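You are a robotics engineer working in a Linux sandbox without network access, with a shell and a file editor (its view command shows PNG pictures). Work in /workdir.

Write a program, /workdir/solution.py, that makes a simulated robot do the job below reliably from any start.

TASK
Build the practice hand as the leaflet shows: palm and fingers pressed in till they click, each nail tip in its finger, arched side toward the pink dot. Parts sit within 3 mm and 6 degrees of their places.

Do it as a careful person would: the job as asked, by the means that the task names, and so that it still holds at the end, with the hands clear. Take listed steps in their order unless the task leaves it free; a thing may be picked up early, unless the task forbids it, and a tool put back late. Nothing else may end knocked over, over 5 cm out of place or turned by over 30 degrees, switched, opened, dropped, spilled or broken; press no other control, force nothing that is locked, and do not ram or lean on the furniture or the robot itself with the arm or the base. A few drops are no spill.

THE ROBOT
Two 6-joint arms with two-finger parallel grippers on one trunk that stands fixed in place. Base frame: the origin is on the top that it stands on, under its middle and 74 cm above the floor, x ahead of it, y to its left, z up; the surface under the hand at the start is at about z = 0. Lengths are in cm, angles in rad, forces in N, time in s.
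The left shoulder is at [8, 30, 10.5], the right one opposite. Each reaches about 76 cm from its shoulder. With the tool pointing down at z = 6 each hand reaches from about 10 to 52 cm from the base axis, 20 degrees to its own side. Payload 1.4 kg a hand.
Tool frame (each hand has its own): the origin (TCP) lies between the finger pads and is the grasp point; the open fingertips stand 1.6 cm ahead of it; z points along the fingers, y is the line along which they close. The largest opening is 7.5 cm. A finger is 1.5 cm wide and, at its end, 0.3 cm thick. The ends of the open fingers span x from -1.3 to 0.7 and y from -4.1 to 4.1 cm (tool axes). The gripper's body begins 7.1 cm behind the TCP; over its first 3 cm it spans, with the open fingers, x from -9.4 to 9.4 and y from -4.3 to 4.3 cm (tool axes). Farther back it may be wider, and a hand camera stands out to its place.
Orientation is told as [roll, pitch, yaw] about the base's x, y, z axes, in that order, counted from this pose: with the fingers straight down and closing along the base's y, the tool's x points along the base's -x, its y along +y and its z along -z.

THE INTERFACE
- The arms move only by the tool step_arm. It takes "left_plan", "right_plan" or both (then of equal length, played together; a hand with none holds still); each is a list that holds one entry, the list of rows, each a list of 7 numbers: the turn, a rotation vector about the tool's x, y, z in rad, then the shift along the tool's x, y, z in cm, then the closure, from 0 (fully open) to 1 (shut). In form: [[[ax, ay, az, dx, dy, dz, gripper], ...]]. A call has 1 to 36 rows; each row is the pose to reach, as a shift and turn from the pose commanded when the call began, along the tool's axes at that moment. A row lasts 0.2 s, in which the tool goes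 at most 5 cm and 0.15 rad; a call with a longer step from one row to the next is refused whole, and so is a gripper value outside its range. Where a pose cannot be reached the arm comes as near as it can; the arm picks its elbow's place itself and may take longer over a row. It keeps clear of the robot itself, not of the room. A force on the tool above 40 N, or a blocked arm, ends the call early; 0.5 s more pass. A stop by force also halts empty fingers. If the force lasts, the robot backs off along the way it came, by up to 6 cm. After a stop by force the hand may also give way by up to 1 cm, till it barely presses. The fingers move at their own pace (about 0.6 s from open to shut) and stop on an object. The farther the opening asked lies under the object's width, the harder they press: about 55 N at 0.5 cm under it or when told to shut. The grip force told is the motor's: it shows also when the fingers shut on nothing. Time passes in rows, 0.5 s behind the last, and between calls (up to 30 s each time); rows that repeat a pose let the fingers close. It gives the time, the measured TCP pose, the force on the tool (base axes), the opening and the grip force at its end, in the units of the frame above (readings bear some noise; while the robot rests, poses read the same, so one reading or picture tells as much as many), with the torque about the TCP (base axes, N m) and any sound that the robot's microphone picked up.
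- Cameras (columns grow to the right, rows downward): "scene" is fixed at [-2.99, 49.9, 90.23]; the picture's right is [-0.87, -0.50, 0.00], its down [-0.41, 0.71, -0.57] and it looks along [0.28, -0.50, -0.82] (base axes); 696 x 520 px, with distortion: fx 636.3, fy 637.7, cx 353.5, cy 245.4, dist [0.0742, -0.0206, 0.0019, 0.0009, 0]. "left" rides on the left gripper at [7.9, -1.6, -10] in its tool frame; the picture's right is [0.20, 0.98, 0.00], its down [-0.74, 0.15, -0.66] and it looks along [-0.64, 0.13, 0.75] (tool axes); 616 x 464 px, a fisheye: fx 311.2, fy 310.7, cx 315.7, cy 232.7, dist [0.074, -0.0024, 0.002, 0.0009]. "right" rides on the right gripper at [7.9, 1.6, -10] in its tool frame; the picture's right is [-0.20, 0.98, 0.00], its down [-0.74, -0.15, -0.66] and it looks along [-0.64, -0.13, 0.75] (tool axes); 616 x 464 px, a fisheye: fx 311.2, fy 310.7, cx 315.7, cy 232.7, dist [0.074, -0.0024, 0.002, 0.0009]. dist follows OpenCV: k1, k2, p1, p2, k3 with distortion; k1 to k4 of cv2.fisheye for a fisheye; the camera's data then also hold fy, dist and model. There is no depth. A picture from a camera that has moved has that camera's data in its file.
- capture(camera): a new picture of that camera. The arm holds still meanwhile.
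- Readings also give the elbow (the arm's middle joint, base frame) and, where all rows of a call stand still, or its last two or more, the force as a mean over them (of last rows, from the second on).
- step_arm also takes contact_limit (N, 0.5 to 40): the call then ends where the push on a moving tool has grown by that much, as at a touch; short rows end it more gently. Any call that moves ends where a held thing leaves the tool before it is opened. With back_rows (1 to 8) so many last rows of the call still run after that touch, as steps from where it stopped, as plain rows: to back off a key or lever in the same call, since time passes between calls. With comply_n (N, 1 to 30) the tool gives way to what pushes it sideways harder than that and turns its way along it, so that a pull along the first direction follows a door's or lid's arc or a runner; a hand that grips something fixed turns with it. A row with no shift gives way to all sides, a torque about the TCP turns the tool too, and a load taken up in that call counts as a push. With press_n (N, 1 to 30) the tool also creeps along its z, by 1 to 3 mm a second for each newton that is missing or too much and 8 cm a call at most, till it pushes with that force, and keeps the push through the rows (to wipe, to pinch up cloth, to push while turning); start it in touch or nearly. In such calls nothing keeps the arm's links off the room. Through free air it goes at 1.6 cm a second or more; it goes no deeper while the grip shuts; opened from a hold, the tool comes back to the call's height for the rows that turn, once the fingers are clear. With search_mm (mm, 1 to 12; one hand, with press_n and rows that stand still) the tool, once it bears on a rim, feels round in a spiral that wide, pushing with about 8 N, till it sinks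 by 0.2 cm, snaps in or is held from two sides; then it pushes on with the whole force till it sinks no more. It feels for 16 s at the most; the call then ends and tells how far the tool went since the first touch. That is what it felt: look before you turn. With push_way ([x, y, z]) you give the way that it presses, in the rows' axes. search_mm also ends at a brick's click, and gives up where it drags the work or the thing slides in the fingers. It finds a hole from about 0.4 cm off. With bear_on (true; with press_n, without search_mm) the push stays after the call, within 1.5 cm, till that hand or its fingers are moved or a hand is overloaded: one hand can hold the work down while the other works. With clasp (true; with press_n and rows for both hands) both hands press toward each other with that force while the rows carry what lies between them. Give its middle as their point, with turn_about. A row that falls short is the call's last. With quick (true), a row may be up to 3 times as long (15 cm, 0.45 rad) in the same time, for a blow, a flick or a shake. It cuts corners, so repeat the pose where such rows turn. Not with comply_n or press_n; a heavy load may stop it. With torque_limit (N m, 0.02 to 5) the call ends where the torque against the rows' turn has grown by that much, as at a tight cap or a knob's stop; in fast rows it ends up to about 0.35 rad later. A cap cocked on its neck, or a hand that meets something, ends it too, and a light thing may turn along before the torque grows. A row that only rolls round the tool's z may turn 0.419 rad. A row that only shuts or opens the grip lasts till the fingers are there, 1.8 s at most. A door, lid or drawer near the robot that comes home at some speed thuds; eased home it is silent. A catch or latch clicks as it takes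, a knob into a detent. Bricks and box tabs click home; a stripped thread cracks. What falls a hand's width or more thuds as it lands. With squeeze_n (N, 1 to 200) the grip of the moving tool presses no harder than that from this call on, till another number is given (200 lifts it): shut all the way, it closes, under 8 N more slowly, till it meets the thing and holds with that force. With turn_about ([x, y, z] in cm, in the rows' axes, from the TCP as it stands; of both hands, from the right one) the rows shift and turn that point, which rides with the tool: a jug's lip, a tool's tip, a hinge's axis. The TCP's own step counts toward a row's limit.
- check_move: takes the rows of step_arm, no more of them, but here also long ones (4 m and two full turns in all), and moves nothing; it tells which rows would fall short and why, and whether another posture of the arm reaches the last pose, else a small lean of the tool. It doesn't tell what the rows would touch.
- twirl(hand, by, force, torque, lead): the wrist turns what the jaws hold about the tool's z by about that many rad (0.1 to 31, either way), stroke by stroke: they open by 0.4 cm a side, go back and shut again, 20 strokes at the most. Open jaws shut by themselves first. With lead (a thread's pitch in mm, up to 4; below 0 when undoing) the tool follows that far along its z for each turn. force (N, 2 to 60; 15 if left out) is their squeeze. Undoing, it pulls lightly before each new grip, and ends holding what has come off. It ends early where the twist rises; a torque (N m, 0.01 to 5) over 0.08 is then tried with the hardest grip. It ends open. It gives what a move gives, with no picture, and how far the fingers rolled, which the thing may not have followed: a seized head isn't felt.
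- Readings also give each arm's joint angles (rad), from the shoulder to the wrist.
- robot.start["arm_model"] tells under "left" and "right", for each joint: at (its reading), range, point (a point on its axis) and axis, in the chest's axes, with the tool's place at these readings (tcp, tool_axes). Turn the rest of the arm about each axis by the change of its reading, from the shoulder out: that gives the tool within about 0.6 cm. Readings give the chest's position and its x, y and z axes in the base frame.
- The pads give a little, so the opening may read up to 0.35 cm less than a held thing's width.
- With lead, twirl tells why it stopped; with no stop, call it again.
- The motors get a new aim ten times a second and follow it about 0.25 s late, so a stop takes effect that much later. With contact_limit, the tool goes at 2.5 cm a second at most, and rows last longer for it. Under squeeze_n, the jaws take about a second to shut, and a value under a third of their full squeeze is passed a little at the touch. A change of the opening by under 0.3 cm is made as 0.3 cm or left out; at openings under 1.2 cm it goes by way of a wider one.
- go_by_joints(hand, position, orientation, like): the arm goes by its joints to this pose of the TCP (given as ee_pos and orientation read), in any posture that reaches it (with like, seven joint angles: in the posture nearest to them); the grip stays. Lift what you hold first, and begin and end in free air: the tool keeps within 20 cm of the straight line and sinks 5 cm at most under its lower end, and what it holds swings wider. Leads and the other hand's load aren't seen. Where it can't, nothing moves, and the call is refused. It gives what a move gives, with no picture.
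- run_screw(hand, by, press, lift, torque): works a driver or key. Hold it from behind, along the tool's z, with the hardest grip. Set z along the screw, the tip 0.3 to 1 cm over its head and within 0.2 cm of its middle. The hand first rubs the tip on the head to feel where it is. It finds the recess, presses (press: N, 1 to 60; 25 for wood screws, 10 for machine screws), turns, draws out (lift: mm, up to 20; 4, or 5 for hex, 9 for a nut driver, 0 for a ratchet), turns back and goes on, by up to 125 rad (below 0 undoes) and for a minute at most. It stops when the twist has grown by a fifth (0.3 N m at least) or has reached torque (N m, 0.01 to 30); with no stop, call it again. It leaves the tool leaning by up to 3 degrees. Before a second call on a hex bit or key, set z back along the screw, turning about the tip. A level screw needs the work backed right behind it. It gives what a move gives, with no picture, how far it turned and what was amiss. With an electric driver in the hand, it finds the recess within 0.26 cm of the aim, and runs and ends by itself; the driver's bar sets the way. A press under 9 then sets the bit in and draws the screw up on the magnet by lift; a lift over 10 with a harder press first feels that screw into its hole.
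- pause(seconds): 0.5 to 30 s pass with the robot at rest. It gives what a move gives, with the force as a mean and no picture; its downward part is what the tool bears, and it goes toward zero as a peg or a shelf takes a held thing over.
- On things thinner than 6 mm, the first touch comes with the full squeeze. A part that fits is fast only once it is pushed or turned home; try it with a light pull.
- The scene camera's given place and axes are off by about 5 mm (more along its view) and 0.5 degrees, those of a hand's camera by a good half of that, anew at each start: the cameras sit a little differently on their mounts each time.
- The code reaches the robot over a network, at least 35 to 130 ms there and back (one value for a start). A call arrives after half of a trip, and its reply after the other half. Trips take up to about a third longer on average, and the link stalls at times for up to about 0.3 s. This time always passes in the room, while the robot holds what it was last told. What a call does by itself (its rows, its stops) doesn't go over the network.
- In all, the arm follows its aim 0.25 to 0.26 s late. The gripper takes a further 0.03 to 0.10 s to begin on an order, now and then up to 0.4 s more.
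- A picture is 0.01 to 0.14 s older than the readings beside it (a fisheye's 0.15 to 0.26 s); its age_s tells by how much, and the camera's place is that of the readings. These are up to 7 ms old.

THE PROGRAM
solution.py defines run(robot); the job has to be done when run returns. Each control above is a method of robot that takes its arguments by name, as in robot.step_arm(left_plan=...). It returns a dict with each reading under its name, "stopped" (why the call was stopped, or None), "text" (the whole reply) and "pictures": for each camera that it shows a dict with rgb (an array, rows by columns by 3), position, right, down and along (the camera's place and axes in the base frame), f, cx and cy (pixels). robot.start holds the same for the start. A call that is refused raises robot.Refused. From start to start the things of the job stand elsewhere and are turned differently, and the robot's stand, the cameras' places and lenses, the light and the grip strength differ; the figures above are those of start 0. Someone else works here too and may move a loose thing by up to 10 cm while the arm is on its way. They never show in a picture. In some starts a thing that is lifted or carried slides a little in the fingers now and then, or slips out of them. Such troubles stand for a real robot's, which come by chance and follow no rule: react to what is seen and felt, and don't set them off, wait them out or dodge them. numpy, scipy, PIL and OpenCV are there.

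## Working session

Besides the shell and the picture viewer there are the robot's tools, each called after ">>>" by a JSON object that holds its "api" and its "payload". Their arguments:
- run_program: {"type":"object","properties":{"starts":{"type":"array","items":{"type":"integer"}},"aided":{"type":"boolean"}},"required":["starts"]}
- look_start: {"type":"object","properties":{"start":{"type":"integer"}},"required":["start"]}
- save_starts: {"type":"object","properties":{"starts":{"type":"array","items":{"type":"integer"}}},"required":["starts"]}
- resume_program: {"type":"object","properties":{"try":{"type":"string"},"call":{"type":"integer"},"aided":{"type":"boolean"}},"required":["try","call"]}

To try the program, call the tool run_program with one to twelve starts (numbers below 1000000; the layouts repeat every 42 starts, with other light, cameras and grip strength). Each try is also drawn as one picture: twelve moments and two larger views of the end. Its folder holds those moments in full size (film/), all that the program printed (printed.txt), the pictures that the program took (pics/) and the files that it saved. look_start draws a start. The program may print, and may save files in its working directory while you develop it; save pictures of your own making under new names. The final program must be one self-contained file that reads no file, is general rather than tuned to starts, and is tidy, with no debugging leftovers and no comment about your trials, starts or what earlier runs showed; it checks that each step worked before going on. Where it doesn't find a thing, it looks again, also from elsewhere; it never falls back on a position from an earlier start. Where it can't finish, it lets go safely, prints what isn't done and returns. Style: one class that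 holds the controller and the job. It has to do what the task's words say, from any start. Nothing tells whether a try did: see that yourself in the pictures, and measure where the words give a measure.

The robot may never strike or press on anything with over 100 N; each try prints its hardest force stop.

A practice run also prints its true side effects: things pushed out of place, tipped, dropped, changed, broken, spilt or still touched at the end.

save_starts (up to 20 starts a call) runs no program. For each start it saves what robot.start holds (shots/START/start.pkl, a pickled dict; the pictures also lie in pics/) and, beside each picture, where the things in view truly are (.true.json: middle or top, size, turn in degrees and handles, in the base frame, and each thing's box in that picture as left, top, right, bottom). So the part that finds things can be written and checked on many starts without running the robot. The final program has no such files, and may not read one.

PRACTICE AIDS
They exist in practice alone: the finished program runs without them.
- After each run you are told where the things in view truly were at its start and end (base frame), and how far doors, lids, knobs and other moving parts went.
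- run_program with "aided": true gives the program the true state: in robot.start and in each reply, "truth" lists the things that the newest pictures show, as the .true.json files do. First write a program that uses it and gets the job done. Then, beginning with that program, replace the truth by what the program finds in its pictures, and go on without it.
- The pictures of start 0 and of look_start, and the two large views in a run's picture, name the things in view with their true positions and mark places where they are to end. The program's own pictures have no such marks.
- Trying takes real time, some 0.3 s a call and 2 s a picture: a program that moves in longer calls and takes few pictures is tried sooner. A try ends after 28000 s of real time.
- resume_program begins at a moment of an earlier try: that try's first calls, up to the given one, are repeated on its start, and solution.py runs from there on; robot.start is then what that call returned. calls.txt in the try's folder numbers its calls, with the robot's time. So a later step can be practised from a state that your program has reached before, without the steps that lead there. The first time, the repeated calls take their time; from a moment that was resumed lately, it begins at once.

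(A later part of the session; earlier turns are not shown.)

```bash
cd /workdir/dev; cat p35_search.py p50_control.py
```

```text
# ---------------------------------------------------------------- searching pictures
# A picture is laid flat on the table, and the shadow that a shape would cast from the camera is slid over it.

CELL = 1 / 3
TABLE_X, TABLE_Y = np.arange(-2, 76, CELL), np.arange(-51, 58, CELL)


def greenness(rgb):
    red, yellow = np.moveaxis(chroma(rgb), -1, 0)
    return np.clip((-red - 0.035) / 0.05, 0, 1) * (abs(yellow) < 0.25)


def evidence(rgb, tone):
    """Up to 1 where colours speak for a thing of a tone, and -1 where they show the bare table."""
    green = greenness(rgb)
    if tone == GREY:
        return np.clip((90 - rgb.mean(-1)) / 20, 0, 1) * (norm(chroma(rgb)) < 0.25) * (1 - green) - green
    nearest = norm(chroma(rgb)[..., None, :] - TONES).argmin(-1) == tone
    like = likeness(rgb, tone) * (0.6 + 0.4 * nearest)
    return like - green * (1 - like)


def cloud(mesh, tone):
    """Points all over the faces of a mesh that have a tone."""
    rng, faces = np.random.default_rng(0), mesh.corners[mesh.faces[np.unique(mesh.sides[mesh.tones == tone])]]
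    areas = norm(np.cross(faces[:, 1] - faces[:, 0], faces[:, 2] - faces[:, 0])) / 2
    k = rng.choice(len(faces), int(22 * areas.sum()), p=areas / areas.sum())
    return np.einsum("ni,nij->nj", rng.dirichlet([1, 1, 1], len(k)), faces[k])


def shadow_score(signs, points, eye, seed, reach):
    """Slides the shadow of points, set about a cell, over a map of evidence: the best score and cell."""
    points = points + [TABLE_X[seed[0]], TABLE_Y[seed[1]], 0]
    flat = eye[:2] + (points[:, :2] - eye[:2]) * eye[2] / np.maximum(eye[2] - points[:, 2:], 3)
    cells = np.rint((flat - [TABLE_X[0], TABLE_Y[0]]) / CELL).astype(int)
    low, size = cells.min(0) - 4, np.ptp(cells, axis=0) + 9
    shadow = np.zeros(size, np.float32)
    shadow[tuple((cells - low).T)] = 1
    shadow = cv2.morphologyEx(shadow, cv2.MORPH_CLOSE, np.ones((3, 3)))
    band = cv2.dilate(shadow, np.ones((7, 7))) - cv2.dilate(shadow, np.ones((3, 3)))
    shadow = cv2.blur(shadow, (3, 3)) * shadow
    window = cv2.warpAffine(signs, np.c_[np.eye(2), reach - low[::-1]], (size[::-1] + 2 * reach).tolist())
    scores = (cv2.matchTemplate(window, shadow, cv2.TM_CCORR) / shadow.sum()
              - 0.7 * cv2.matchTemplate(np.maximum(window, 0), band, cv2.TM_CCORR) / band.sum())
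    return scores.max(), seed + np.unravel_index(scores.argmax(), scores.shape) - reach


def candidates(signs, kind, eye):
    """Scores and poses at which a thing may lie, by a map of evidence."""
    points = cloud(kind.mesh, kind.tone)
    middle, size = points.mean(0), np.ptp(points, axis=0).max()
    mass = cv2.GaussianBlur(np.maximum(signs, 0), (0, 0), size / 5 / CELL)
    least, yaws, found = 0.15 * len(points) / 22 / size ** 2, np.radians(range(0, 360, 10)), []
    for _ in range(7):
        seed = np.array(np.unravel_index(mass.argmax(), mass.shape))
        if mass.max() < least:
            break
        cv2.circle(mass, seed[::-1].tolist(), int(0.6 * size / CELL), 0, -1)
        for rest in kind.rests:
            poses = pose(rz(yaws)) @ shift(*-app(rest, middle)[:2], 0) @ rest
            tried = [shadow_score(signs, app(T, points), eye, seed, int((2 + 0.3 * size) / CELL)) for T in poses]
            scores = np.array([score for score, _ in tried])
            peaks = np.flatnonzero(scores >= np.max([np.roll(scores, k) for k in range(-4, 5)], 0))
            found += [(scores[k], shift(*(tried[k][1] * CELL + [TABLE_X[0], TABLE_Y[0]]), 0) @ poses[k]) for k in peaks]
            if scores.max() < 0.2:
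                break
    best = max([score for score, _ in found], default=0)
    return sorted([find for find in found if find[0] > max(0.35, best - 0.2)], key=lambda find: -find[0])[:32]

# ---------------------------------------------------------------- the robot and its job

# What an arm's readings leave out, joint by joint: a fixed offset, give under torque, slack and a
# rest that changes with posture; then the shift and turn of its base. Means and deviations.
ARM_ERROR = np.array([[0] * 6, [1, 1, 0.5, 3, 5, 1], [-2.2, 0, 0, -0.2, 0, -1], [0] * 6, [0] * 6]) / 1000
ARM_DOUBT = np.array([[20, 25, 30, 35, 35, 35], [0.5, 0.5, 0.5, 1.5, 2, 1], [0.8] * 6, [1.5, 1.5, 1.5, 3, 3, 3],
                      [800, 800, 800, 15, 15, 15]]) / 1000
FRICTION_LAG = np.array([[5, 5, 5, 7, 7, 10], [0, 1.7, 1.9, 7, 7, 0]]) / 1000  # rad unloaded, and per N m
PICTURE_DOUBT = np.array([0.012] * 3 + [0.002] * 3)
HANDOVER_COST = 2.5
UNSEATED = np.diag(np.square([0.05, 0.05, 0.2, 0.05, 0.05, 0.05]))
SLIGHT = np.diag(np.square([0.1, 0.1, 0.02, 0.01, 0.01, 0.02]))


class Trouble(Exception):
    """A step went wrong, and is to be tried again; a grave one counts as several tries."""

    def __init__(self, text, weight=1):
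        super().__init__(text)
        self.weight = weight


class HandBuilder:
    """Drives both arms, keeps an estimate of where everything is, and builds the practice hand."""

    def __init__(self, robot):
        self.robot, self.rng = robot, np.random.default_rng(0)
        self.spread = np.zeros((0, 0))  # covariance of all that is estimated
        self.arms, self.things, self.cameras = {}, {}, {}
        for hand in SIDE:
            arm = SimpleNamespace(name=hand, error=ARM_ERROR.copy(), slot=self.new_slot(ARM_DOUBT.ravel()),
                                  q=None, aim=None, closure=0.0, opening=FULL_OPENING, held=None, hold=None,
                                  synced=False, friction=np.outer([-1, 1], np.ones(6)), lead=np.zeros(6))
            self.arms[hand] = arm
            self.cameras[hand] = self.new_body(hand, None, arm, nominal_mount(hand), [0.25] * 3 + [0.004] * 3)
        for name, shape in KINDS.items():
            self.things[name] = self.new_body(name, shape)
        for name, (rack, T) in RACKED.items():
            self.put(self.things[name], self.things[rack], T, IN_SEAT)
        self.unseen = [LOW_THINGS, LEAFLET_ZONE, *CORNER_WALLS]  # what may stand in the way, for all that is known
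        self.shunned = []  # hands and tool poses at which something went wrong
        self.sounds = []
        self.lenses = robot.start["pictures"]
        self.gains = {name: np.ones(3) for name in self.cameras}
        self.read(robot.start)

    # ------------------------------------------------------------ the estimate

    def new_slot(self, doubt):
        size = len(self.spread)
        self.spread = np.pad(self.spread, (0, len(doubt)))
        self.spread[size:, size:] = np.diag(np.square(doubt))
        return slice(size, size + len(doubt))

    def new_body(self, name, kind, parent=None, T=None, doubt=(0,) * 6):
        """Something with a pose T on its parent (a body, an arm or the table); None while it isn't found."""
        return SimpleNamespace(name=name, kind=kind, parent=parent, T=T, slot=self.new_slot(doubt),
                               sure=False, merit=0.0, home=False, last=np.array([32.0, 0, 0]))

    def put(self, body, parent, T, doubt):
        """Sets a body anew; its doubt is six deviations or a covariance, in its own frame."""
        body.parent, body.T = parent, T
        self.spread[body.slot] = self.spread[:, body.slot] = 0
        self.loosen(body, doubt)

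    def loosen(self, body, doubt):
        self.spread[body.slot, body.slot] += doubt if np.ndim(doubt) == 2 else np.diag(np.square(doubt))

    def lay(self, body, T, far, turned, rolled=0.01):
        """Sets a body on the table, unsure by `far` along it, `turned` about the upright, `rolled` about its own z."""
        into = np.kron(np.eye(2), T[:3, :3].T)
        doubt = into @ np.diag(np.square([far, far, 0.015, 0.004, 0.004, turned])) @ into.T
        doubt[5, 5] += rolled ** 2
        self.put(body, None, T, doubt)

    def lose(self, thing):
        thing.last = self.where(thing)[:3, 3]
        thing.parent, thing.T, thing.sure, thing.home = None, None, False, False

    def is_arm(self, body):
        return any(body is arm for arm in self.arms.values())

    def other(self, arm):
        return self.arms[OTHER[arm.name]]

    @staticmethod
    def error_terms(arm, q, lag):
        ones = np.ones_like(q)
        return np.stack([ones, weight_torque(arm.name, q) - STIFFNESS * lag, ones * np.tanh(lag / 0.004), ones], -2)

    def true_joints(self, arm, q, lag=0.0):
        return q + (self.error_terms(arm, q, lag) * arm.error[:4]).sum(-2)

    @staticmethod
    def base_error(arm):
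        base = shift(*shoulder(arm.name))
        return base @ nudge(arm.error[4]) @ inv(base)

    def tool_pose(self, arm, q, lag=0.0):
        return self.base_error(arm) @ fk(arm.name, self.true_joints(arm, q, lag))

    def joints_for(self, arm, T, lag=0.0):
        """The joint readings at which the tool truly stands at T."""
        q = ik(arm.name, inv(self.base_error(arm)) @ T)
        return q - (self.error_terms(arm, q - arm.error[0], lag) * arm.error[:4]).sum(-2)

    def where(self, body):
        if body is None:
            return np.eye(4)
        if self.is_arm(body):
            return self.tool_pose(body, body.q, body.aim - body.q)
        return self.where(body.parent) @ body.T

    def sway(self, body):
        """How a body moves in the base frame with each estimated number."""
        if body is None:
            return np.zeros((6, len(self.spread)))
        if self.is_arm(body):
            rates, lag = self.sway(None), body.aim - body.q
            joints = jacobian(body.name, self.true_joints(body, body.q, lag), np.zeros(3))
            rates[:, body.slot] = np.hstack([joints * term for term in self.error_terms(body, body.q, lag)]
                                            + [adjoint(shift(*shoulder(body.name)))])
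            return rates
        rates = self.sway(body.parent)
        rates[:, body.slot] += adjoint(self.where(body))
        return rates

    def relative_sway(self, body, reference):
        return adjoint(inv(self.where(body))) @ (self.sway(body) - self.sway(reference))

    def correct(self, change):
        for arm in self.arms.values():
            arm.error = arm.error + change[arm.slot].reshape(5, 6)
        for body in [*self.cameras.values(), *self.things.values()]:
            if body.T is not None:
                body.T = body.T @ nudge(change[body.slot])

    def found(self):
        return [thing for thing in self.things.values() if self.is_found(thing)]

    def is_found(self, body):
        return body is None or self.is_arm(body) or (body.T is not None and self.is_found(body.parent))

    # ------------------------------------------------------------ seeing

    def capture(self, name):
        return self.develop(name, self.robot.capture(camera=name)["pictures"][name])

    def develop(self, name, pic):
        soft = cv2.GaussianBlur(pic["rgb"].astype(np.float32), (0, 0), 0.6)
        return dict(pic, name=name, soft=soft * self.gains[name].astype(np.float32))

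    def stage(self, pic):
        """Lists in a picture all that is expected in it, in the camera's frame."""
        into = inv(self.where(self.cameras[pic["name"]]))
        shapes = [(arm, gripper_mesh(arm.opening)) for arm in self.arms.values()]
        shapes += [(thing, thing.kind.mesh) for thing in self.found()]
        pic["items"] = [SimpleNamespace(body=body, mesh=mesh, T=into @ self.where(body), pic=pic)
                        for body, mesh in shapes]
        balls = [self.arm_balls(arm, arm.q)[JAW_BALLS:] for arm in self.arms.values() if arm.name != pic["name"]]
        pic["balls"] = carried(into, np.vstack(balls + [filled(FIXTURES[:2])]))
        return pic["items"]

    def match(self, pics, bodies, moved_by=None):
        """Fits bodies to pictures that were taken as the robot now stands; the estimate stays as it is."""
        items = [item for pic in pics for item in self.stage(pic) if any(item.body is body for body in bodies)
                 and in_picture(pic, project(pic, app(item.T, item.mesh.corners[::3]))).any()]
        fit = SimpleNamespace(items=items, change=np.zeros(len(self.spread)), gained=0.0, strain=0.0)
        if items:
            A = np.vstack([self.relative_sway(item.body, self.cameras[item.pic["name"]]) for item in items])
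            shared = self.spread @ A.T
            spread = A @ shared + np.diag(np.tile(PICTURE_DOUBT ** 2, len(items)))
            expected = np.zeros(len(A)) if moved_by is None else -A @ moved_by
            motions, weight = fit_items(items, expected, spread)
            pull = np.linalg.solve(spread, motions - expected)
            fit.change, fit.strain = shared @ pull - (0 if moved_by is None else moved_by), pull @ (motions - expected)
            fit.gained = shared @ np.linalg.solve(np.eye(len(A)) + weight @ spread, weight) @ shared.T
        return fit

    def accept(self, fit):
        self.correct(fit.change)
        self.spread = self.spread - fit.gained
        self.spread = (self.spread + self.spread.T) / 2

    # ------------------------------------------------------------ free space

    def arm_balls(self, arm, q, opening=None):
        gripper = gripper_balls(arm.name, arm.opening if opening is None else opening)
        q, base = self.true_joints(arm, q), self.base_error(arm)
        links = link_balls(arm.name, q)
        links[..., :3] = links[..., :3] @ base[:3, :3].T + base[:3, 3]
        return np.concatenate([carried(base @ fk(arm.name, q), gripper), links], -2)

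    def rides_on(self, body, carrier):
        return body is carrier or (body is not None and not self.is_arm(body) and self.rides_on(body.parent, carrier))

    def obstacles(self, arm, ignore=()):
        things = [t for t in self.found() if not self.rides_on(t, arm) and not any(t is i for i in ignore)]
        return FIXTURES + self.unseen + [s for thing in things for s in placed(thing.kind.prisms, self.where(thing))]

    def room(self, arm, q, ignore=(), opening=None, partner=None):
        """The gap that postures leave to the table, the things, the other arm and the arm's own upper part."""
        other, balls = self.other(arm), self.arm_balls(arm, q, opening)
        balls[..., JAW_BALLS:, 3] += 0.7
        balls, upper = np.delete(balls, np.s_[-14:-10], -2), balls[..., -14:-9, :]
        if arm.held is not None and not any(arm.held is i for i in ignore):
            balls = np.concatenate([carried(self.tool_pose(arm, q) @ arm.held.T, arm.held.kind.balls), balls], -2)
        hand = np.concatenate([balls[..., :-24:4, :], balls[..., -24:-10, :]], -2)[..., None, :]
        own = (norm(hand[..., :3] - upper[..., None, :, :3]) - hand[..., 3] - upper[..., None, :, 3]).min((-1, -2))
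        partner = self.arm_balls(other, other.q) if partner is None else partner
        return np.min([gap_to_table(balls), gap_to_prisms(balls, self.obstacles(arm, ignore), 3.0),
                       gap_to_balls(balls, partner, 3.0), own + 0.7], 0)

    # ------------------------------------------------------------ moving

    def read(self, reply):
        self.reply = reply
        self.sounds += re.findall("snap|pop|thud", str(reply.get("heard")))
        for hand, arm in self.arms.items():
            R = Rotation.from_euler("xyz", reply[hand + "_orientation"]).as_matrix() @ DOWN
            q, arm.opening = ik(hand, pose(R, reply[hand + "_ee_pos"])), reply[hand + "_grip_width"]
            if arm.q is not None:
                keep, rest = np.exp(-max(norm(q - arm.q) - 0.004, 0) / 0.8), np.arange(18, 24) + arm.slot.start
                arm.error[3] *= keep
                self.spread[rest] *= keep
                self.spread[:, rest] *= keep
                self.spread[rest, rest] += (1 - keep ** 2) * ARM_DOUBT[3] ** 2
            arm.q = q
            if not arm.synced:
                arm.aim, arm.lead = q, np.zeros(6)
        return reply

    def sync(self, arm):
        """Gives the arm its present pose as its aim, so that later rows count from a known pose."""
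        T = fk(arm.name, arm.q)
        try:
            reply = self.robot.go_by_joints(hand=arm.name, position=T[:3, 3].tolist(),
                                            orientation=Rotation.from_matrix(T[:3, :3] @ DOWN).as_euler("xyz").tolist())
        except self.robot.Refused:
            return
        arm.aim, arm.synced = arm.q, not reply["stopped"]
        self.read(reply)

    def play(self, aims, **options):
        """Sends rows of joint aims, by hand; tells whether all of them were played."""
        for hand in aims:
            if not self.arms[hand].synced:
                self.sync(self.arms[hand])
        aims = {hand: self.short_rows(self.arms[hand], rows) for hand, rows in aims.items()}
        count = max(len(rows) for rows in aims.values())
        for first in range(0, count, 36):
            plans = {}
            for hand, rows in aims.items():
                arm = self.arms[hand]
                rows = rows[np.minimum(np.arange(first, min(first + 36, count)), len(rows) - 1)]
                steps = twist(inv(fk(hand, arm.aim)) @ fk(hand, rows))
                plans[hand + "_plan"] = [np.c_[steps[:, 3:], steps[:, :3], np.full(len(rows), arm.closure)].tolist()]
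                arm.aim = rows[-1]
            reply = self.robot.step_arm(**plans, **options)
            whole = not reply["stopped"] and not any("out of reach" in key for key in reply)
            for hand in aims:
                self.arms[hand].synced &= whole
            self.read(reply)
            self.check_holds()
            if not whole:
                return False
        return True

    def check_holds(self):
        for arm in self.arms.values():
            part, stopped = arm.held, str(self.reply["stopped"])
            if part is not None and (arm.opening < arm.hold.width - 0.9 or ("left the tool" in stopped and f"({arm.name} " in stopped)):
                arm.held = arm.hold = None
                if part.parent is arm:
                    self.lose(part)
                    raise Trouble(f"the {part.name} slipped out of the {arm.name} hand")

    @staticmethod
    def short_rows(arm, rows):
        """Splits the rows that would step too far."""
        rows = np.vstack([arm.aim, rows])
        T = fk(arm.name, rows)
        steps = twist(inv(T[:-1]) @ T[1:])
        sizes = np.maximum(norm(steps[:, :3]) / 4.9, norm(steps[:, 3:]) / 0.147)
        parts = np.where(sizes < 1, 1, np.ceil(1.3 * sizes)).astype(int)
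        return np.vstack([np.linspace(a, b, n + 1)[1:] for a, b, n in zip(rows, rows[1:], parts)])

    @staticmethod
    def paced(arm, way, pace):
        """Rows along a way through joint space, easing in and out; at pace 1 they are nearly the longest allowed."""
        way = np.vstack([way[:1]] + [between(a, b, 0.02) for a, b in zip(way, way[1:])])
        T = fk(arm.name, way)
        steps = twist(inv(T[:-1]) @ T[1:])
        costs = np.max([norm(steps[:, :3]) / 4.2, norm(steps[:, 3:]) / 0.125, abs(np.diff(way, axis=0)).max(1) / 0.16], 0)
        marks = np.r_[0, np.cumsum(costs + 1e-9)]
        count = int(np.ceil(marks[-1] / pace)) + 2
        speeds = np.minimum(np.minimum(np.arange(1, count + 1), np.arange(count, 0, -1)) * 0.5, 1)
        speeds[[0, -1]] = 0.35
        at = np.cumsum(speeds) / speeds.sum() * marks[-1]
        return np.stack([np.interp(at, marks, joint) for joint in way.T], -1)

    @staticmethod
    def lags(arm, q):
        """How far friction holds each joint back on its way down and on its way up."""
        return arm.friction * (FRICTION_LAG[0] + FRICTION_LAG[1] * abs(weight_torque(arm.name, q)))

    def led(self, arm, rows):
        """Aims that run ahead of the wanted joint angles by what friction holds each joint back."""
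        aims, last = [], arm.q
        arm.lead = np.clip(arm.aim - arm.q, *self.lags(arm, arm.q))
        for q in rows:
            arm.lead = np.clip(arm.lead + 6 * (q - last), *self.lags(arm, q))
            aims.append(q + arm.lead)
            last = q
        return aims

    def follow(self, ways, pace=1.0, hold=2, learn=True):
        """Takes arms from where they are along ways through joint space."""
        aims, moving = {}, {}
        for hand, way in ways.items():
            arm = self.arms[hand]
            if not arm.synced:
                self.sync(arm)
            way = np.vstack([arm.q, way])
            moving[hand] = way[-1] - way[-2]
            rows = self.led(arm, self.paced(arm, way, pace))
            aims[hand] = rows + rows[-1:] * hold
        whole = self.play(aims)
        for hand in ways if whole and learn else ():
            arm = self.arms[hand]
            seen = np.clip(abs(arm.friction) * (arm.aim - arm.q) / self.lags(arm, arm.q), 0.3, 2)
            for friction, share, sign in zip(arm.friction, seen, (-1, 1)):
                friction += 0.2 * (sign * share - friction) * (sign * moving[hand] > 0.03)
        return whole

    def rest_postures(self, arm):
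        s = SIDE[arm.name]
        return np.array([[yaw * s, q2, q3, q4, 0, 0] for yaw in (0.5, 0, -0.5)
                         for q2, q3, q4 in ((-0.5, 1.6, 1.0), (0.0, 1.1, 1.2))])

    def route(self, arm, goal):
        ends = self.tool_pose(arm, np.array([arm.q, goal]))
        exits = self.joints_for(arm, np.vstack([shift(0, 0, up) @ ends @ shift(0, 0, -back)
                                                for up, back in ((0, 4), (0, 8), (4, 0), (8, 0), (5, 5))]))
        vias = np.vstack([exits[margin(exits) > 0.05], self.rest_postures(arm)])
        return find_route(arm.q, goal, lambda q: self.room(arm, q), vias, self.rng)

    def park(self, arm):
        rest = self.rest_postures(arm)[0]
        if abs(arm.q - rest).max() > 0.05:
            way, other = self.route(arm, rest), self.other(arm)
            if way is None and other.held is None:
                clear = self.route(other, self.rest_postures(other)[0])
                way = clear and self.follow({other.name: clear}) and self.route(arm, rest)
            if not way or not self.follow({arm.name: way}, hold=0, learn=False):
                raise Trouble(f"the {arm.name} arm can't go to its rest")

    def travel(self, arm, goal, onward=()):
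        """Takes an arm to a posture; the other makes way if it stands near that or the onward postures."""
        other = self.other(arm)
        balls = self.arm_balls(arm, np.vstack([goal, *onward]))
        if other.held is None and gap_to_balls(balls, self.arm_balls(other, other.q)).min() < 2.5:
            self.park(other)
        way = self.route(arm, goal)
        if way is None and other.held is None:
            self.park(other)
            way = self.route(arm, goal)
        if way is None:
            raise Trouble(f"no free way for the {arm.name} arm")
        if not self.follow({arm.name: way}):
            raise Trouble(f"the {arm.name} arm was stopped: {self.reply['stopped']}")

    def line(self, arm, *corners):
        """Joint angles that take the tool straight from pose to pose, beginning where it is."""
        poses = [self.where(arm)]
        for corner in corners:
            start, step = poses[-1], twist(inv(poses[-1]) @ corner)
            count = 1 + int(norm(step[:3]) / 0.5 + norm(step[3:]) / 0.05)
            poses += list(start @ nudge(np.linspace(0, 1, count + 1)[1:, None] * step))
        return np.clip(self.joints_for(arm, np.array(poses[1:])), LOW, HIGH)

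    def glide(self, arm, *corners, pace=0.2):
        if not self.follow({arm.name: self.line(arm, *corners)}, pace, learn=False):
            raise Trouble(f"the {arm.name} arm didn't get all the way")

    def set_jaws(self, arm, opening):
        arm.closure = float(np.clip(1 - opening / FULL_OPENING, 0, 1))
        self.play({arm.name: [arm.aim] * 2})
```

```bash
cd /workdir/dev; cat p55_look.py p57_find.py
```

```text
    # ------------------------------------------------------------ looking

    def balance(self, pic):
        """Sets a camera's white from the green of the table."""
        x, y = grid(np.arange(5.0, 55), np.arange(-45.0, 55))
        pixels = project(pic, app(inv(self.where(self.cameras[pic["name"]])), np.c_[x, y, 0 * x]))
        colours = sample(cv2.blur(pic["rgb"].astype(np.float32), (5, 5)), pixels[None, in_picture(pic, pixels)])[0]
        colours = colours[colours[:, 1] > 0.6 * np.percentile(colours[:, 1], 90)]
        redness = chroma(colours)[:, 0]
        table = np.median(colours[redness < np.percentile(redness, 10) + 0.06], 0)
        red, yellow = TONES[TABLE]
        self.gains[pic["name"]] = (124 * np.exp([red, 0, red / 2 - yellow]) - 4) / table

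    def calibrate_cameras(self):
        """Finds how each hand's camera sits from its own jaws, at two openings."""
        for closure in (0.5, 0.0):
            for arm in self.arms.values():
                arm.closure = closure
            self.play({hand: [arm.aim] * 5 for hand, arm in self.arms.items()})
            for hand, arm in self.arms.items():
                pic = self.capture(hand)
                for _ in range(2):
                    self.accept(self.match([pic], [arm]))

    def share_seen(self, arm, eyes, points, hiding):
        """For camera poses, the share of the points that neither the gripper nor the given balls hide."""
        local, pic = app(inv(eyes), points), self.lenses[arm.name]
        seen = in_picture(pic, project(pic, local), 20) & ~behind_balls(local, carried(inv(eyes), hiding))
        for opening in (arm.opening - 0.8, arm.opening + 0.8):
            ahead = depth(unit(local).reshape(-1, 3), gripper_mesh(opening), inv(self.cameras[arm.name].T))
            seen &= ahead.reshape(seen.shape) > norm(local)
        return seen.mean(-1)

    def viewpoints(self, arm, points, reach, dips, ignore=(), partner=None, count=4000):
        """Free postures whose camera looks at some points: joints, camera poses and the share seen."""
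        heading, dip, roll, far, x, y = self.rng.uniform([-np.pi, dips[0], -np.pi, reach[0], -0.15, -0.25],
                                                         [np.pi, dips[1], np.pi, reach[1], 0.5, 0.25], (count, 6)).T
        R = rz(heading) @ ry(dip + np.pi / 2) @ rz(roll)
        eyes = pose(R @ rx(-x) @ ry(y), points.mean(0) - far[:, None] * R[:, :, 2])
        q = self.joints_for(arm, eyes @ inv(self.cameras[arm.name].T))
        k = np.flatnonzero(margin(q) > 0.08)[:400]
        k = k[self.room(arm, q[k], partner=None if partner is None else np.vstack(partner)) > 2.5][:150] if len(k) else k
        if not len(k):
            return q[k], eyes[k], far[k]
        other = self.other(arm)
        hiding = [carried(self.where(t), t.kind.balls) for t in self.found() if not any(t is i for i in ignore)]
        hiding = np.vstack(hiding + [self.arm_balls(other, other.q) if partner is None else partner[1]])
        hiding = hiding[norm(hiding[:, :3] - points.mean(0)) < reach[1] + 4]
        return q[k], eyes[k], self.share_seen(arm, eyes[k], points, hiding)

    def settle(self):
        self.read(self.robot.pause(seconds=0.6))

    def watch(self, arm, points, reach, dips, ignore=(), partner=None, prefer=None):
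        """Takes an arm's camera to where it sees some points well; prefer(ways) rates the sides to look from."""
        q, eyes, share = self.viewpoints(arm, points, reach, dips, ignore, partner, 8000)
        ways = eyes[:, :3, 3] - points.mean(0)
        merit = 3 * share - 0.06 * norm(ways) - 0.1 * norm(q - arm.q) + (prefer(unit(ways)) if prefer else 0)
        for k in np.argsort(-merit)[:4]:
            if share[k] > 0.5:
                way = self.route(arm, q[k])
                if way is not None:
                    return self.follow({arm.name: way})
        return False

    @staticmethod
    def quality(fit, *bodies):
        """How well the outlines of bodies lie on edges, from 0 to 1; a short outline counts for less."""
        items = [item for item in fit.items if any(item.body is body for body in bodies)]
        return sum(item.score * item.count for item in items) / (6 + sum(item.count for item in items))

    def recognise(self, pics, body, about, doubt, tries=6):
        """Takes in what pictures show of a body and those about it; `doubt` is how far it may have moved."""
        spread, T, best = self.spread, body.T, None
        for attempt in range(tries):
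            self.spread = spread.copy()
            self.loosen(body, doubt * (0.03 if attempt == 0 else 1))
            body.T = T @ nudge(self.rng.multivariate_normal(np.zeros(6), doubt) * (attempt > 1))
            fit = self.match(pics, [body, *about])
            merit = self.quality(fit, body) - 0.03 * (attempt > 0)
            if best is None or merit > best[0]:
                best = merit, fit, self.spread, body.T
            if best[0] > 0.62 and (attempt > 0 or fit.strain < 30):
                break
        merit, fit, self.spread, body.T = best
        self.seen(pics, fit, body, attempt)  # DEV
        if merit < 0.4:
            self.spread, body.T = spread, T
            return False
        self.accept(fit)
        return True

    def study(self, arms, body, about, doubt, tries=6):
        self.settle()
        return self.recognise([self.capture(arm.name) for arm in arms], body, about, doubt, tries)

    def family(self, body):
        """The things that belong with a body: all that stands on the same thing on the table."""
        while body.parent is not None and not self.is_arm(body.parent):
            body = body.parent
        return [thing for thing in self.found() if self.rides_on(thing, body)]

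    # ------------------------------------------------------------ finding

    def hidden(self, pic, points):
        """Pixels of points, and which of them are out of sight."""
        into = inv(self.where(self.cameras[pic["name"]]))
        balls = [self.arm_balls(arm, arm.q)[:JAW_BALLS if arm.name == pic["name"] else None] for arm in self.arms.values()]
        balls += [carried(self.where(thing), thing.kind.balls) for thing in self.found()] + [filled(FIXTURES[:4])]
        balls = carried(into, np.vstack(balls) + [0, 0, 0, 0.35]).astype(np.float32)
        local = app(into, points).astype(np.float32)
        pixels = project(pic, local)
        hidden = ~in_picture(pic, pixels) | (local[:, 2] < 1)
        for k in np.array_split(np.flatnonzero(~hidden), 20):
            hidden[k] = behind_balls(local[k], balls)
        return pixels, hidden

    def lay_found(self, thing, T, far, turned):
        self.lay(thing, T, far, turned, 2.5 * turned if hasattr(thing.kind, "slot") else 0.01)

    def toward_dot(self, pic, T):
        """Turns a pose of the stand to where its pink dot shows; None if it doesn't."""
        poses = T @ pose(rz(np.radians(range(0, 360, 3))))
        points = app(inv(self.where(self.cameras[pic["name"]])) @ poses, oval(0.5, 0.9, 1.37, 0, -4.42, 8))
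        pink = likeness(sample(pic["soft"], project(pic, points)), PINK).mean(1)
        return poses[pink.argmax()] if pink.max() > 0.4 else None

    def search(self, pic, things, near=None):
        """Looks for things on the table in a picture, all over it or within 14 cm of a point.

        Earlier finds vie with the new ones, unless the picture shows their place from near by.
        """
        eye, shape = self.where(self.cameras[pic["name"]])[:3, 3], (len(TABLE_X), len(TABLE_Y))
        before = [thing.T if thing.parent is None else None for thing in things]
        for thing in things:
            thing.T, thing.sure = None, False

        def out_of_sight(points):
            pixels, hidden = self.hidden(pic, points)
            return pixels, hidden | (norm(points - eye) > 2 * eye[2]) | (near is not None and norm(points - near) > 14)

        pixels, hidden = out_of_sight(np.stack(grid(TABLE_X, TABLE_Y, [0.0]), -1))
        colours, finds = sample(pic["soft"], pixels.reshape(*shape, 2)), []
        for thing, last in zip(things, before):
            if last is not None and (near is None or out_of_sight(app(last, thing.kind.balls[:, :3]))[1].mean() > 0.3):
                finds.append((thing.merit * (near is None), 1.0, thing, last))
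            signs = (evidence(colours, thing.kind.tone) * ~hidden.reshape(shape)).astype(np.float32)
            tried = candidates(signs, thing.kind, eye)
            for score, T in [(score, self.toward_dot(pic, T)) for score, T in tried[:3]] if thing.name == "stand" else tried:
                if T is not None:
                    self.lay_found(thing, T, 0.3, 0.12)
                    shown = self.family(thing)
                    fit = self.match([pic], shown)
                    quality = np.mean([self.quality(fit, thing), self.quality(fit, *shown)])
                    finds.append((score + 2 * quality, quality, thing, T @ nudge(fit.change[thing.slot])))
            thing.T = None
        for merit, quality, thing, T in sorted(finds, key=lambda find: -find[0]):
            taken = [s for other in self.found() for s in placed(other.kind.prisms, self.where(other))]
            if thing.T is None and quality > 0.58 and gap_to_prisms(carried(T, thing.kind.balls), taken) > -0.4:
                self.lay_found(thing, T, 0.4, 0.05)
                thing.merit = merit
        self.searched(pic, things, finds)  # DEV

    def search_leaflet(self, pic):
        """The leaflet is a printed sheet that leans back from an edge with bare table before it."""
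        light, green = np.log(pic["soft"].mean(-1) + 15), greenness(pic["soft"])
        printed = cv2.blur((abs(cv2.GaussianBlur(light, (0, 0), 2.5) - light) > 0.1).astype(np.float32), (31, 31))
        signs = np.dstack([(1 - green) * np.clip(15 * printed - 0.3, -0.3, 1) - green, green]).astype(np.float32)
        x, up = grid(np.linspace(-20, 20, 7), [0.8, 4, 9, 15])
        sheet = np.c_[x, np.outer(up, [np.sin(0.47), np.cos(0.47)])]
        border = np.vstack([np.c_[np.linspace(-21, 21, 12), np.full(12, -1.0), np.zeros(12)],
                            [[x, y, 0] for x in (-22.5, 22.5) for y in (0, 1, 2)]])
        into, best = inv(self.where(self.cameras[pic["name"]])), np.array([54, 0, -np.pi / 2])
        for spans, counts in (([21, 45, 0.9], (29, 37, 25)), ([2, 4, 0.1], (11, 11, 11))):
            places = best + np.stack(grid(*[np.linspace(-span, span, n) for span, n in zip(spans, counts)]), -1)
            poses, scores = pose(rz(places[:, 2]), places * [1, 1, 0]), 0
            for layer, points in enumerate((sheet, border)):
                pixels = project(pic, app(into @ poses, points))
                scores = scores + (sample(signs, pixels)[..., layer] * in_picture(pic, pixels)).mean(1)
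            best = places[scores.argmax()]
        return scores.max(), poses[scores.argmax()]

    def find_leaflet(self):
        best = (0.0, shift(54, -15, 0) @ pose(rz(-np.pi / 2)))
        for arm in [self.arms["right"], self.arms["left"]] * 2:
            points = app(best[1], np.stack(grid([-23, -10, 10, 23], [0], [0, 10]), -1))
            if self.watch(arm, points, (32, 48), (0.3, 0.9), prefer=lambda ways: -ways @ best[1][:3, 1]):
                self.settle()
                pic = self.capture(arm.name)
                best = max(best, self.search_leaflet(pic), key=lambda find: find[0])
                self.leaflet_seen(pic, best)  # DEV
            self.park(arm)
            if best[0] > 1.6:
                break
        if best[0] > 1.2:
            self.lay(self.things["leaflet"], best[1], 1.0, 0.04)
            self.unseen = [s for s in self.unseen if s is not LEAFLET_ZONE]

    def look_at(self, points, reach, dips, ignore=()):
        """A picture of some points by the nearest free hand that can see them; None if none can."""
        for arm in sorted(self.arms.values(), key=lambda arm: norm(points.mean(0) - shoulder(arm.name))):
            if arm.held is None:
                self.park(self.other(arm))
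                if self.watch(arm, points, reach, dips, ignore):
                    self.settle()
                    return self.capture(arm.name)
        return None

    def hunt(self, things, first):
        """Looks over the table from one place after another, beginning near a point, till things are found."""
        spots = sorted(np.stack(grid([14.0, 34, 54], [-36.0, -12, 12, 36], [0]), -1), key=lambda spot: norm(spot - first))
        for spot in [first * [1, 1, 0]] + spots * 2:
            missing = [thing for thing in things if thing.T is None]
            pic = missing and self.look_at(spot + oval(10, 10, 0, count=8), (26, 36), (0.8, 1.5))
            missing += [t for t in self.found() if t.parent is None and not t.sure and t.kind.tone != GREY
                        and any(t.kind.tone == lost.kind.tone for lost in missing)]
            for group in ([t for t in missing if not t.kind.holds], [t for t in missing if t.kind.holds]):
                if pic and group:
                    self.search(pic, group)

    def locate(self, part):
        """Makes sure of a part's place from near by, and hunts for it if it isn't there."""
        def shows(pic):
            return (self.is_found(part) and (part is root or self.recognise([pic], root, self.family(root), SLIGHT))
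                    and self.recognise([pic], part, self.family(part), SLIGHT))

        for attempt in range(6):
            root = part.parent or part
            if not self.is_found(root):
                self.hunt([root], root.last)
            if not self.is_found(root):
                break
            root.last = self.where(root)[:3, 3]
            pic = self.look_at(app(self.where(part), part.kind.balls[:, :3]), (16, 24 + 3 * attempt),
                               (0.6, 1.4) if part is root else (0.35, 0.8), self.family(part))
            if pic is None:
                continue
            if part is root or not shows(pic):
                twins = [t for t in self.found() if t.parent is None and t is not root and hasattr(t.kind, "slot")]
                self.search(pic, [root] + twins * hasattr(root.kind, "slot"), root.last)
                if not shows(pic):
                    if attempt >= 2 and part is not root and self.is_found(part):
                        self.lose(part)
                    continue
            root.sure = True
            return
        raise Trouble(f"the {part.name} wasn't found", 5)

    def calibrate_arm(self, arm):
        """Learns an arm's errors by looking at the stand from several sides."""
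        stand, sides = self.things["stand"], []
        for _ in range(9):
            points = app(self.where(stand), np.vstack([oval(6, 6, 1, count=8), [[0, 0, 7], [0, -4.4, 1.5]]]))
            if len(sides) < 5 and self.watch(arm, points, (20, 30), (0.5, 1.4), [stand], prefer=lambda ways: 2 * np.min(
                    [norm(ways - side) for side in sides or [-Z]], 0)):
                self.settle()
                pic = self.capture(arm.name)
                fit = self.match([pic], [stand])
                self.correct(fit.change)
                again = self.match([pic], [stand], fit.change)
                print('   cal', arm.name, '%.2f %.0f' % (self.quality(again, stand), again.strain))  # DEV
                if self.quality(again, stand) > 0.55:
                    self.accept(again)
                    sides.append(unit(self.where(self.cameras[arm.name])[:3, 3] - points.mean(0)))
                else:
                    self.correct(-fit.change)
        self.park(arm)

    def survey(self):
        """Calibrates the cameras and the arms, and finds all the things."""
        for hand in SIDE:
            self.balance(self.develop(hand, self.lenses[hand]))
        self.follow({hand: np.vstack([self.line(arm, shift(-3, 0, 5) @ self.where(arm)), self.rest_postures(arm)[0]])
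                     for hand, arm in self.arms.items()})
        self.calibrate_cameras()
        stand = self.things["stand"]
        self.hunt([stand], np.array([32.0, 8, 0]))
        if stand.T is None:
            raise Trouble("the stand wasn't found")
        self.lay(stand, stand.T, 2.5, 0.08)
        self.unseen = [LOW_THINGS, LEAFLET_ZONE, *placed([BACK_WALL], stand.T)]
        for arm in self.arms.values():
            self.park(self.other(arm))
            self.calibrate_arm(arm)
        self.find_leaflet()
        self.hunt([thing for thing in self.things.values() if thing.parent is None and thing.name != "leaflet"], stand.T[:3, 3])
        self.unseen = [s for s in self.unseen if s is not LOW_THINGS]
```

```bash
cd /workdir/dev; cat p60_plan.py
```

```text
    # ------------------------------------------------------------ choosing grips

    @staticmethod
    def pushing(arm, q, point, force):
        """How far the aims have to lie beyond the joints for the tool to bear on a point with a force (N)."""
        _, points, axes = chain(arm.name, q)
        return (np.cross(axes, point[..., None, :] - points) * force).sum(-1) / 100 / STIFFNESS

    def passing_costs(self, arm, tools, holds, ignore):
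        """For each hold: how awkward its row of tool poses is for an arm; infinite if one can't be reached."""
        q = self.joints_for(arm, tools)
        slack, costs = margin(q).min(-1), np.full(len(q), np.inf)
        openings = np.array([hold.opening for hold in holds])
        for opening in np.unique(openings[slack > 0.04]):
            k = np.flatnonzero((slack > 0.04) & (openings == opening))
            gaps = self.room(arm, q[k], ignore, opening, NOBODY).min(-1)
            costs[k] = np.where(gaps > 0.02, 0.05 / slack[k] + 0.1 / (abs(gaps) + 0.08), np.inf)
        for T in [T for shunner, T in self.shunned if shunner is arm]:
            apart = inv(T) @ tools
            costs += 1.5 * np.exp(-norm(apart[..., :3, 3]) ** 2 / 25 - 5 * (3 - np.trace(apart[..., :3, :3], 0, -2, -1))).max(-1)
        return costs

    def pick_costs(self, arm, part, holds, T=None):
        tools = (self.where(part) if T is None else T) @ np.array([hold.T for hold in holds])
        tools = np.stack([tools @ shift(0, 0, -4), tools @ shift(0, 0, -1.5), tools, shift(0, 0, 2.5) @ tools], 1)
        return self.passing_costs(arm, tools, holds, [part]) + [hold.cost for hold in holds]

    def seat_pose(self, part):
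        return self.where(self.things[SEATS[part.name].base]) @ SEATS[part.name].T

    def place_costs(self, arm, part, holds):
        """The cost of seating a part with each hold (rows) in each of its like turns (columns)."""
        place, seat, costs = SEATS[part.name], self.seat_pose(part), []
        for turned in part.kind.turns:
            held = turned @ np.array([hold.T for hold in holds])
            tools = seat @ np.stack([shift(0, -1.5, place.depth + 2.3) @ held, shift(0, 0, place.depth) @ held, held,
                                     held @ shift(0, 0, -1.5), held @ shift(0, 0, -3.5)], 1)
            cost = self.passing_costs(arm, tools, holds, [part]) + 0.8 * np.arccos(np.clip(-held[:, 2, 2], -1, 1)) ** 2
            if place.clicks:
                q = self.joints_for(arm, tools[:, 2])
                cost += 6 * np.maximum(-margin(q + self.pushing(arm, q, seat[:3, 3], -30 * Z)), 0)
            costs.append(cost)
        return np.transpose(costs)

    def push_costs(self, arm, part, pushes):
        tools = self.where(part) @ np.array([push.T for push in pushes])
        q = self.joints_for(arm, tools)
        give = self.pushing(arm, q, app(self.where(part), pushes[0].point), -35 * Z)
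        tools = np.stack([tools @ shift(0, 0, -4), shift(0, 0, -HOVER) @ tools], 1)
        return (self.passing_costs(arm, tools, pushes, [part]) + [push.cost for push in pushes] + 2 * norm(give)
                + 6 * np.maximum(-margin(q + give), 0))

    def resting_place(self, arm, part, hold):
        """A pose on the table, well clear of other things, in which a held part can be let go."""
        count = 1500
        rests = np.array([rest @ turned for rest in part.kind.rests for turned in part.kind.turns])
        places = pose(rz(self.rng.uniform(-np.pi, np.pi, count)), self.rng.uniform([18, -35, 0], [48, 35, 0], (count, 3)))
        places = places @ rests[self.rng.integers(len(rests), size=count)]
        clear = gap_to_prisms(carried(places, part.kind.balls), self.obstacles(arm, [part]), 8.0)
        places, clear = places[clear > 2], clear[clear > 2]
        tools = places @ hold.T
        tools = np.stack([shift(0, 0, 4) @ tools, tools, tools @ shift(0, 0, -4)], 1)
        costs = self.passing_costs(arm, tools, [hold] * len(places), [part]) - 0.2 * clear + 0.03 * norm(places[:, :3, 3] - OPEN_TABLE)
        return places[costs.argmin()] if np.isfinite(costs).any() else None

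    def choose_pick(self, part):
        """The arm and the hold to take a part with, or None; it is handed over where no hold does for both ends."""
        holds, choices = part.kind.holds, []
        picks = {hand: self.pick_costs(arm, part, holds) for hand, arm in self.arms.items()}
        for hand, arm in self.arms.items():
            k = np.flatnonzero(np.isfinite(picks[hand]))
            if len(k):
                costs = picks[hand][k] + np.minimum(self.place_costs(arm, part, [holds[i] for i in k]).min(1), 100)
                choices.append((costs.min(), arm, holds[k[costs.argmin()]]))
        if choices and min(choice[0] for choice in choices) > HANDOVER_COST + 1.5:
            for hand, arm in self.arms.items():
                passing = self.plan_handover(arm, part, holds, picks[hand])
                if passing:
                    choices.append((passing.cost, arm, passing.given))
        cost, arm, hold = min(choices, key=lambda choice: choice[0], default=(np.inf, None, None))
        return hold and SimpleNamespace(cost=cost, arm=arm, hold=hold)

    def shortlist(self, costs, count):
        order = np.argsort(costs + self.rng.uniform(0, 1, len(costs)))[:count]
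        return order[np.isfinite(costs[order])]

    def pair_costs(self, arm, holds, others):
        """How tight it gets for each hold of an arm (rows) beside each hold of the other arm (columns)."""
        a, b = (np.reshape([carried(hold.T, gripper_balls(hand, hold.opening)) for hold in some], (len(some), -1, 4))
                for hand, some in ((arm.name, holds), (OTHER[arm.name], others)))
        gaps = np.array([(cdist(balls[:, :3], b[..., :3].reshape(-1, 3)) - balls[:, 3:]).min(0) for balls in a])
        gaps = (gaps.reshape(len(a), len(b), -1) - b[..., 3]).min(-1)
        return np.where(gaps > 0.3, HANDOVER_COST + 0.4 / np.maximum(gaps, 0.3), np.inf)

    def plan_handover(self, giver, part, holds, costs):
        """Two holds that leave each other room, and a place in the air where both arms reach them.

        The taker's hold either serves for seating the part, or for giving it back to a hold that does.
        """
        taker, takes = self.other(giver), part.kind.holds
        own = np.array([hold.cost for hold in takes])
        onward, back = (self.place_costs(arm, part, takes).min(1) + own for arm in (taker, giver))
        gives, taken, best = self.shortlist(costs, 45), self.shortlist(onward, 45), self.shortlist(back, 30)
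        if len(best):
            spare = self.rng.permutation(len(takes))[:110]
            via = (self.pair_costs(taker, [takes[j] for j in spare], [takes[j] for j in best]) + back[best]).min(1)
            onward[spare] = np.minimum(onward[spare], own[spare] + via)
            taken = np.union1d(taken, spare)
        if not len(gives) or not len(taken):
            return None
        pairs = costs[gives, None] + self.pair_costs(giver, [holds[i] for i in gives], [takes[j] for j in taken]) + onward[taken]
        for _ in range(25):
            i, j = np.unravel_index(pairs.argmin(), pairs.shape)
            if not np.isfinite(pairs[i, j]):
                break
            place = self.meeting_place(giver, part, holds[gives[i]], takes[taken[j]])
            if place is not None:
                return SimpleNamespace(cost=pairs[i, j], given=holds[gives[i]], taken=takes[taken[j]], place=place)
            pairs[:, j] += 0.3
            pairs[i, j] = np.inf
        return None

    def meeting_place(self, giver, part, given, taken):
        taker, count = self.other(giver), 3000
        places = pose(Rotation.random(count, self.rng).as_matrix(), self.rng.uniform([20, -15, 14], [42, 18, 36], (count, 3)))
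        back = np.array([np.eye(4), shift(0, 0, -5)])
        give = self.joints_for(giver, places[:, None] @ given.T @ back)
        take = self.joints_for(taker, places[:, None] @ taken.T @ back)
        slack = np.minimum(margin(give), margin(take)).min(1)
        k = np.argsort(-slack)[:60]
        k = k[slack[k] > 0.1]
        if not len(k):
            return None
        a, b = self.arm_balls(giver, give[k, 0])[:, JAW_BALLS:, None], self.arm_balls(taker, take[k, 0])[:, None, -14:]
        c, d = self.arm_balls(taker, take[k, 0])[:, JAW_BALLS:, None], self.arm_balls(giver, give[k, 0])[:, None, -14:]
        gaps = np.min([(norm(a[..., :3] - b[..., :3]) - a[..., 3] - b[..., 3]).min((1, 2)),
                       (norm(c[..., :3] - d[..., :3]) - c[..., 3] - d[..., 3]).min((1, 2)),
                       self.room(giver, give[k], [part], None, NOBODY).min(1),
                       self.room(taker, take[k], [part], None, NOBODY).min(1),
                       gap_to_prisms(np.c_[places[k, :3, 3], np.full(len(k), 8.0)][:, None], self.obstacles(giver, [part]))], 0)
        merit = np.where(gaps > 2.5, np.minimum(slack[k], 0.4) - 0.01 * places[k, 2, 3], -np.inf)
        return places[k[merit.argmax()]] if np.isfinite(merit.max()) else None

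    def shoves(self, part, count=500):
        """Pushes along the table that keep a part clear of other things: where they touch, their strokes, its poses."""
        T = self.where(part)
        skin = app(T, cloud(part.kind.mesh, part.kind.tone)[::3]) * [1, 1, 0]
        middle, size = skin.mean(0), 0.7 * norm(skin.std(0))
        heading, aside, length = self.rng.uniform([-np.pi, 0.1, 2.5], [np.pi, 0.9, 9], (count, 3)).T
        along, across = np.moveaxis(skin @ rz(heading), -1, 0)[:2]
        line = across.min(1) + aside * np.ptp(across, axis=1)
        touches = skin[(along + 100 * (abs(across - line[:, None]) > 0.3)).argmin(1)]
        strokes = rz(heading)[:, :, 0] * length[:, None]
        places, yaws, poses = np.tile(middle, (count, 1)), np.zeros(count), []
        for _ in range(8):
            lever, step = (rz(yaws) @ (touches - middle)[..., None])[..., 0], strokes / 8
            slide = (size ** 2 * step + lever * (lever * step).sum(1)[:, None]) / (size ** 2 + norm(lever)[:, None] ** 2)
            places, yaws = places + slide, yaws + np.cross(lever, slide)[:, 2] / size ** 2
            poses.append(pose(rz(yaws), places) @ shift(*-middle) @ T)
        poses = np.stack(poses, 1)
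        solids = self.obstacles(self.arms["left"], [part])
        gaps = gap_to_prisms(carried(poses, part.kind.balls), solids)
        least = min(gap_to_prisms(carried(T, part.kind.balls), solids) - 0.1, 1.2)
        merit = np.minimum(gaps[:, -1], 4) - 0.1 * norm(places - OPEN_TABLE) + self.rng.uniform(0, 3, count)
        k = np.argsort(-merit)
        k = k[(gaps[k].min(1) > least) & (abs(yaws[k]) < 1.3)]
        return touches[k], strokes[k], poses[k]

    def plan_shove(self, part):
        """A push with shut jaws that should leave a part where it can be taken, or nearer to that."""
        T, plans = self.where(part), []
        for touch, stroke, poses in zip(*self.shoves(part)):
            lean = np.c_[self.rng.uniform(-0.6, 0.6, (150, 2)), np.zeros(150)]
            R = rexp(lean) @ rz(self.rng.uniform(-np.pi, np.pi, 150)) @ DOWN
            tools = pose(R, touch + 0.6 * Z - R @ [0.05, 0, 1.46])
            tools = tools[gap_to_prisms(carried(shift(*-unit(stroke)) @ tools, gripper_balls("left", 0)),
                                        placed(part.kind.prisms, T)) > 0.1]
            starts, ends = shift(*-1.8 * unit(stroke)) @ tools, shift(*stroke) @ tools
            rows = np.stack([starts @ shift(0, 0, -4), starts, (starts + ends) / 2, ends, shift(0, 0, 4) @ ends], 1)
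            holds = [SimpleNamespace(T=inv(T) @ start, opening=0.0) for start in starts]
            costs = {hand: self.passing_costs(arm, rows, holds, [part]) for hand, arm in self.arms.items()}
            hand = min(costs, key=lambda hand: costs[hand].min(initial=np.inf))
            if np.isfinite(costs[hand]).any():
                picks = [min(self.pick_costs(arm, part, part.kind.holds, after).min() for arm in self.arms.values())
                         for after in poses[[4, 7]]]
                plans.append(SimpleNamespace(cost=costs[hand].min() + np.minimum(picks, 8).sum(), arm=self.arms[hand],
                                             hold=holds[costs[hand].argmin()], stroke=stroke + 1.8 * unit(stroke), after=poses[-1]))
            if len(plans) == 20:
                break
        return min(plans, key=lambda plan: plan.cost, default=None)
```

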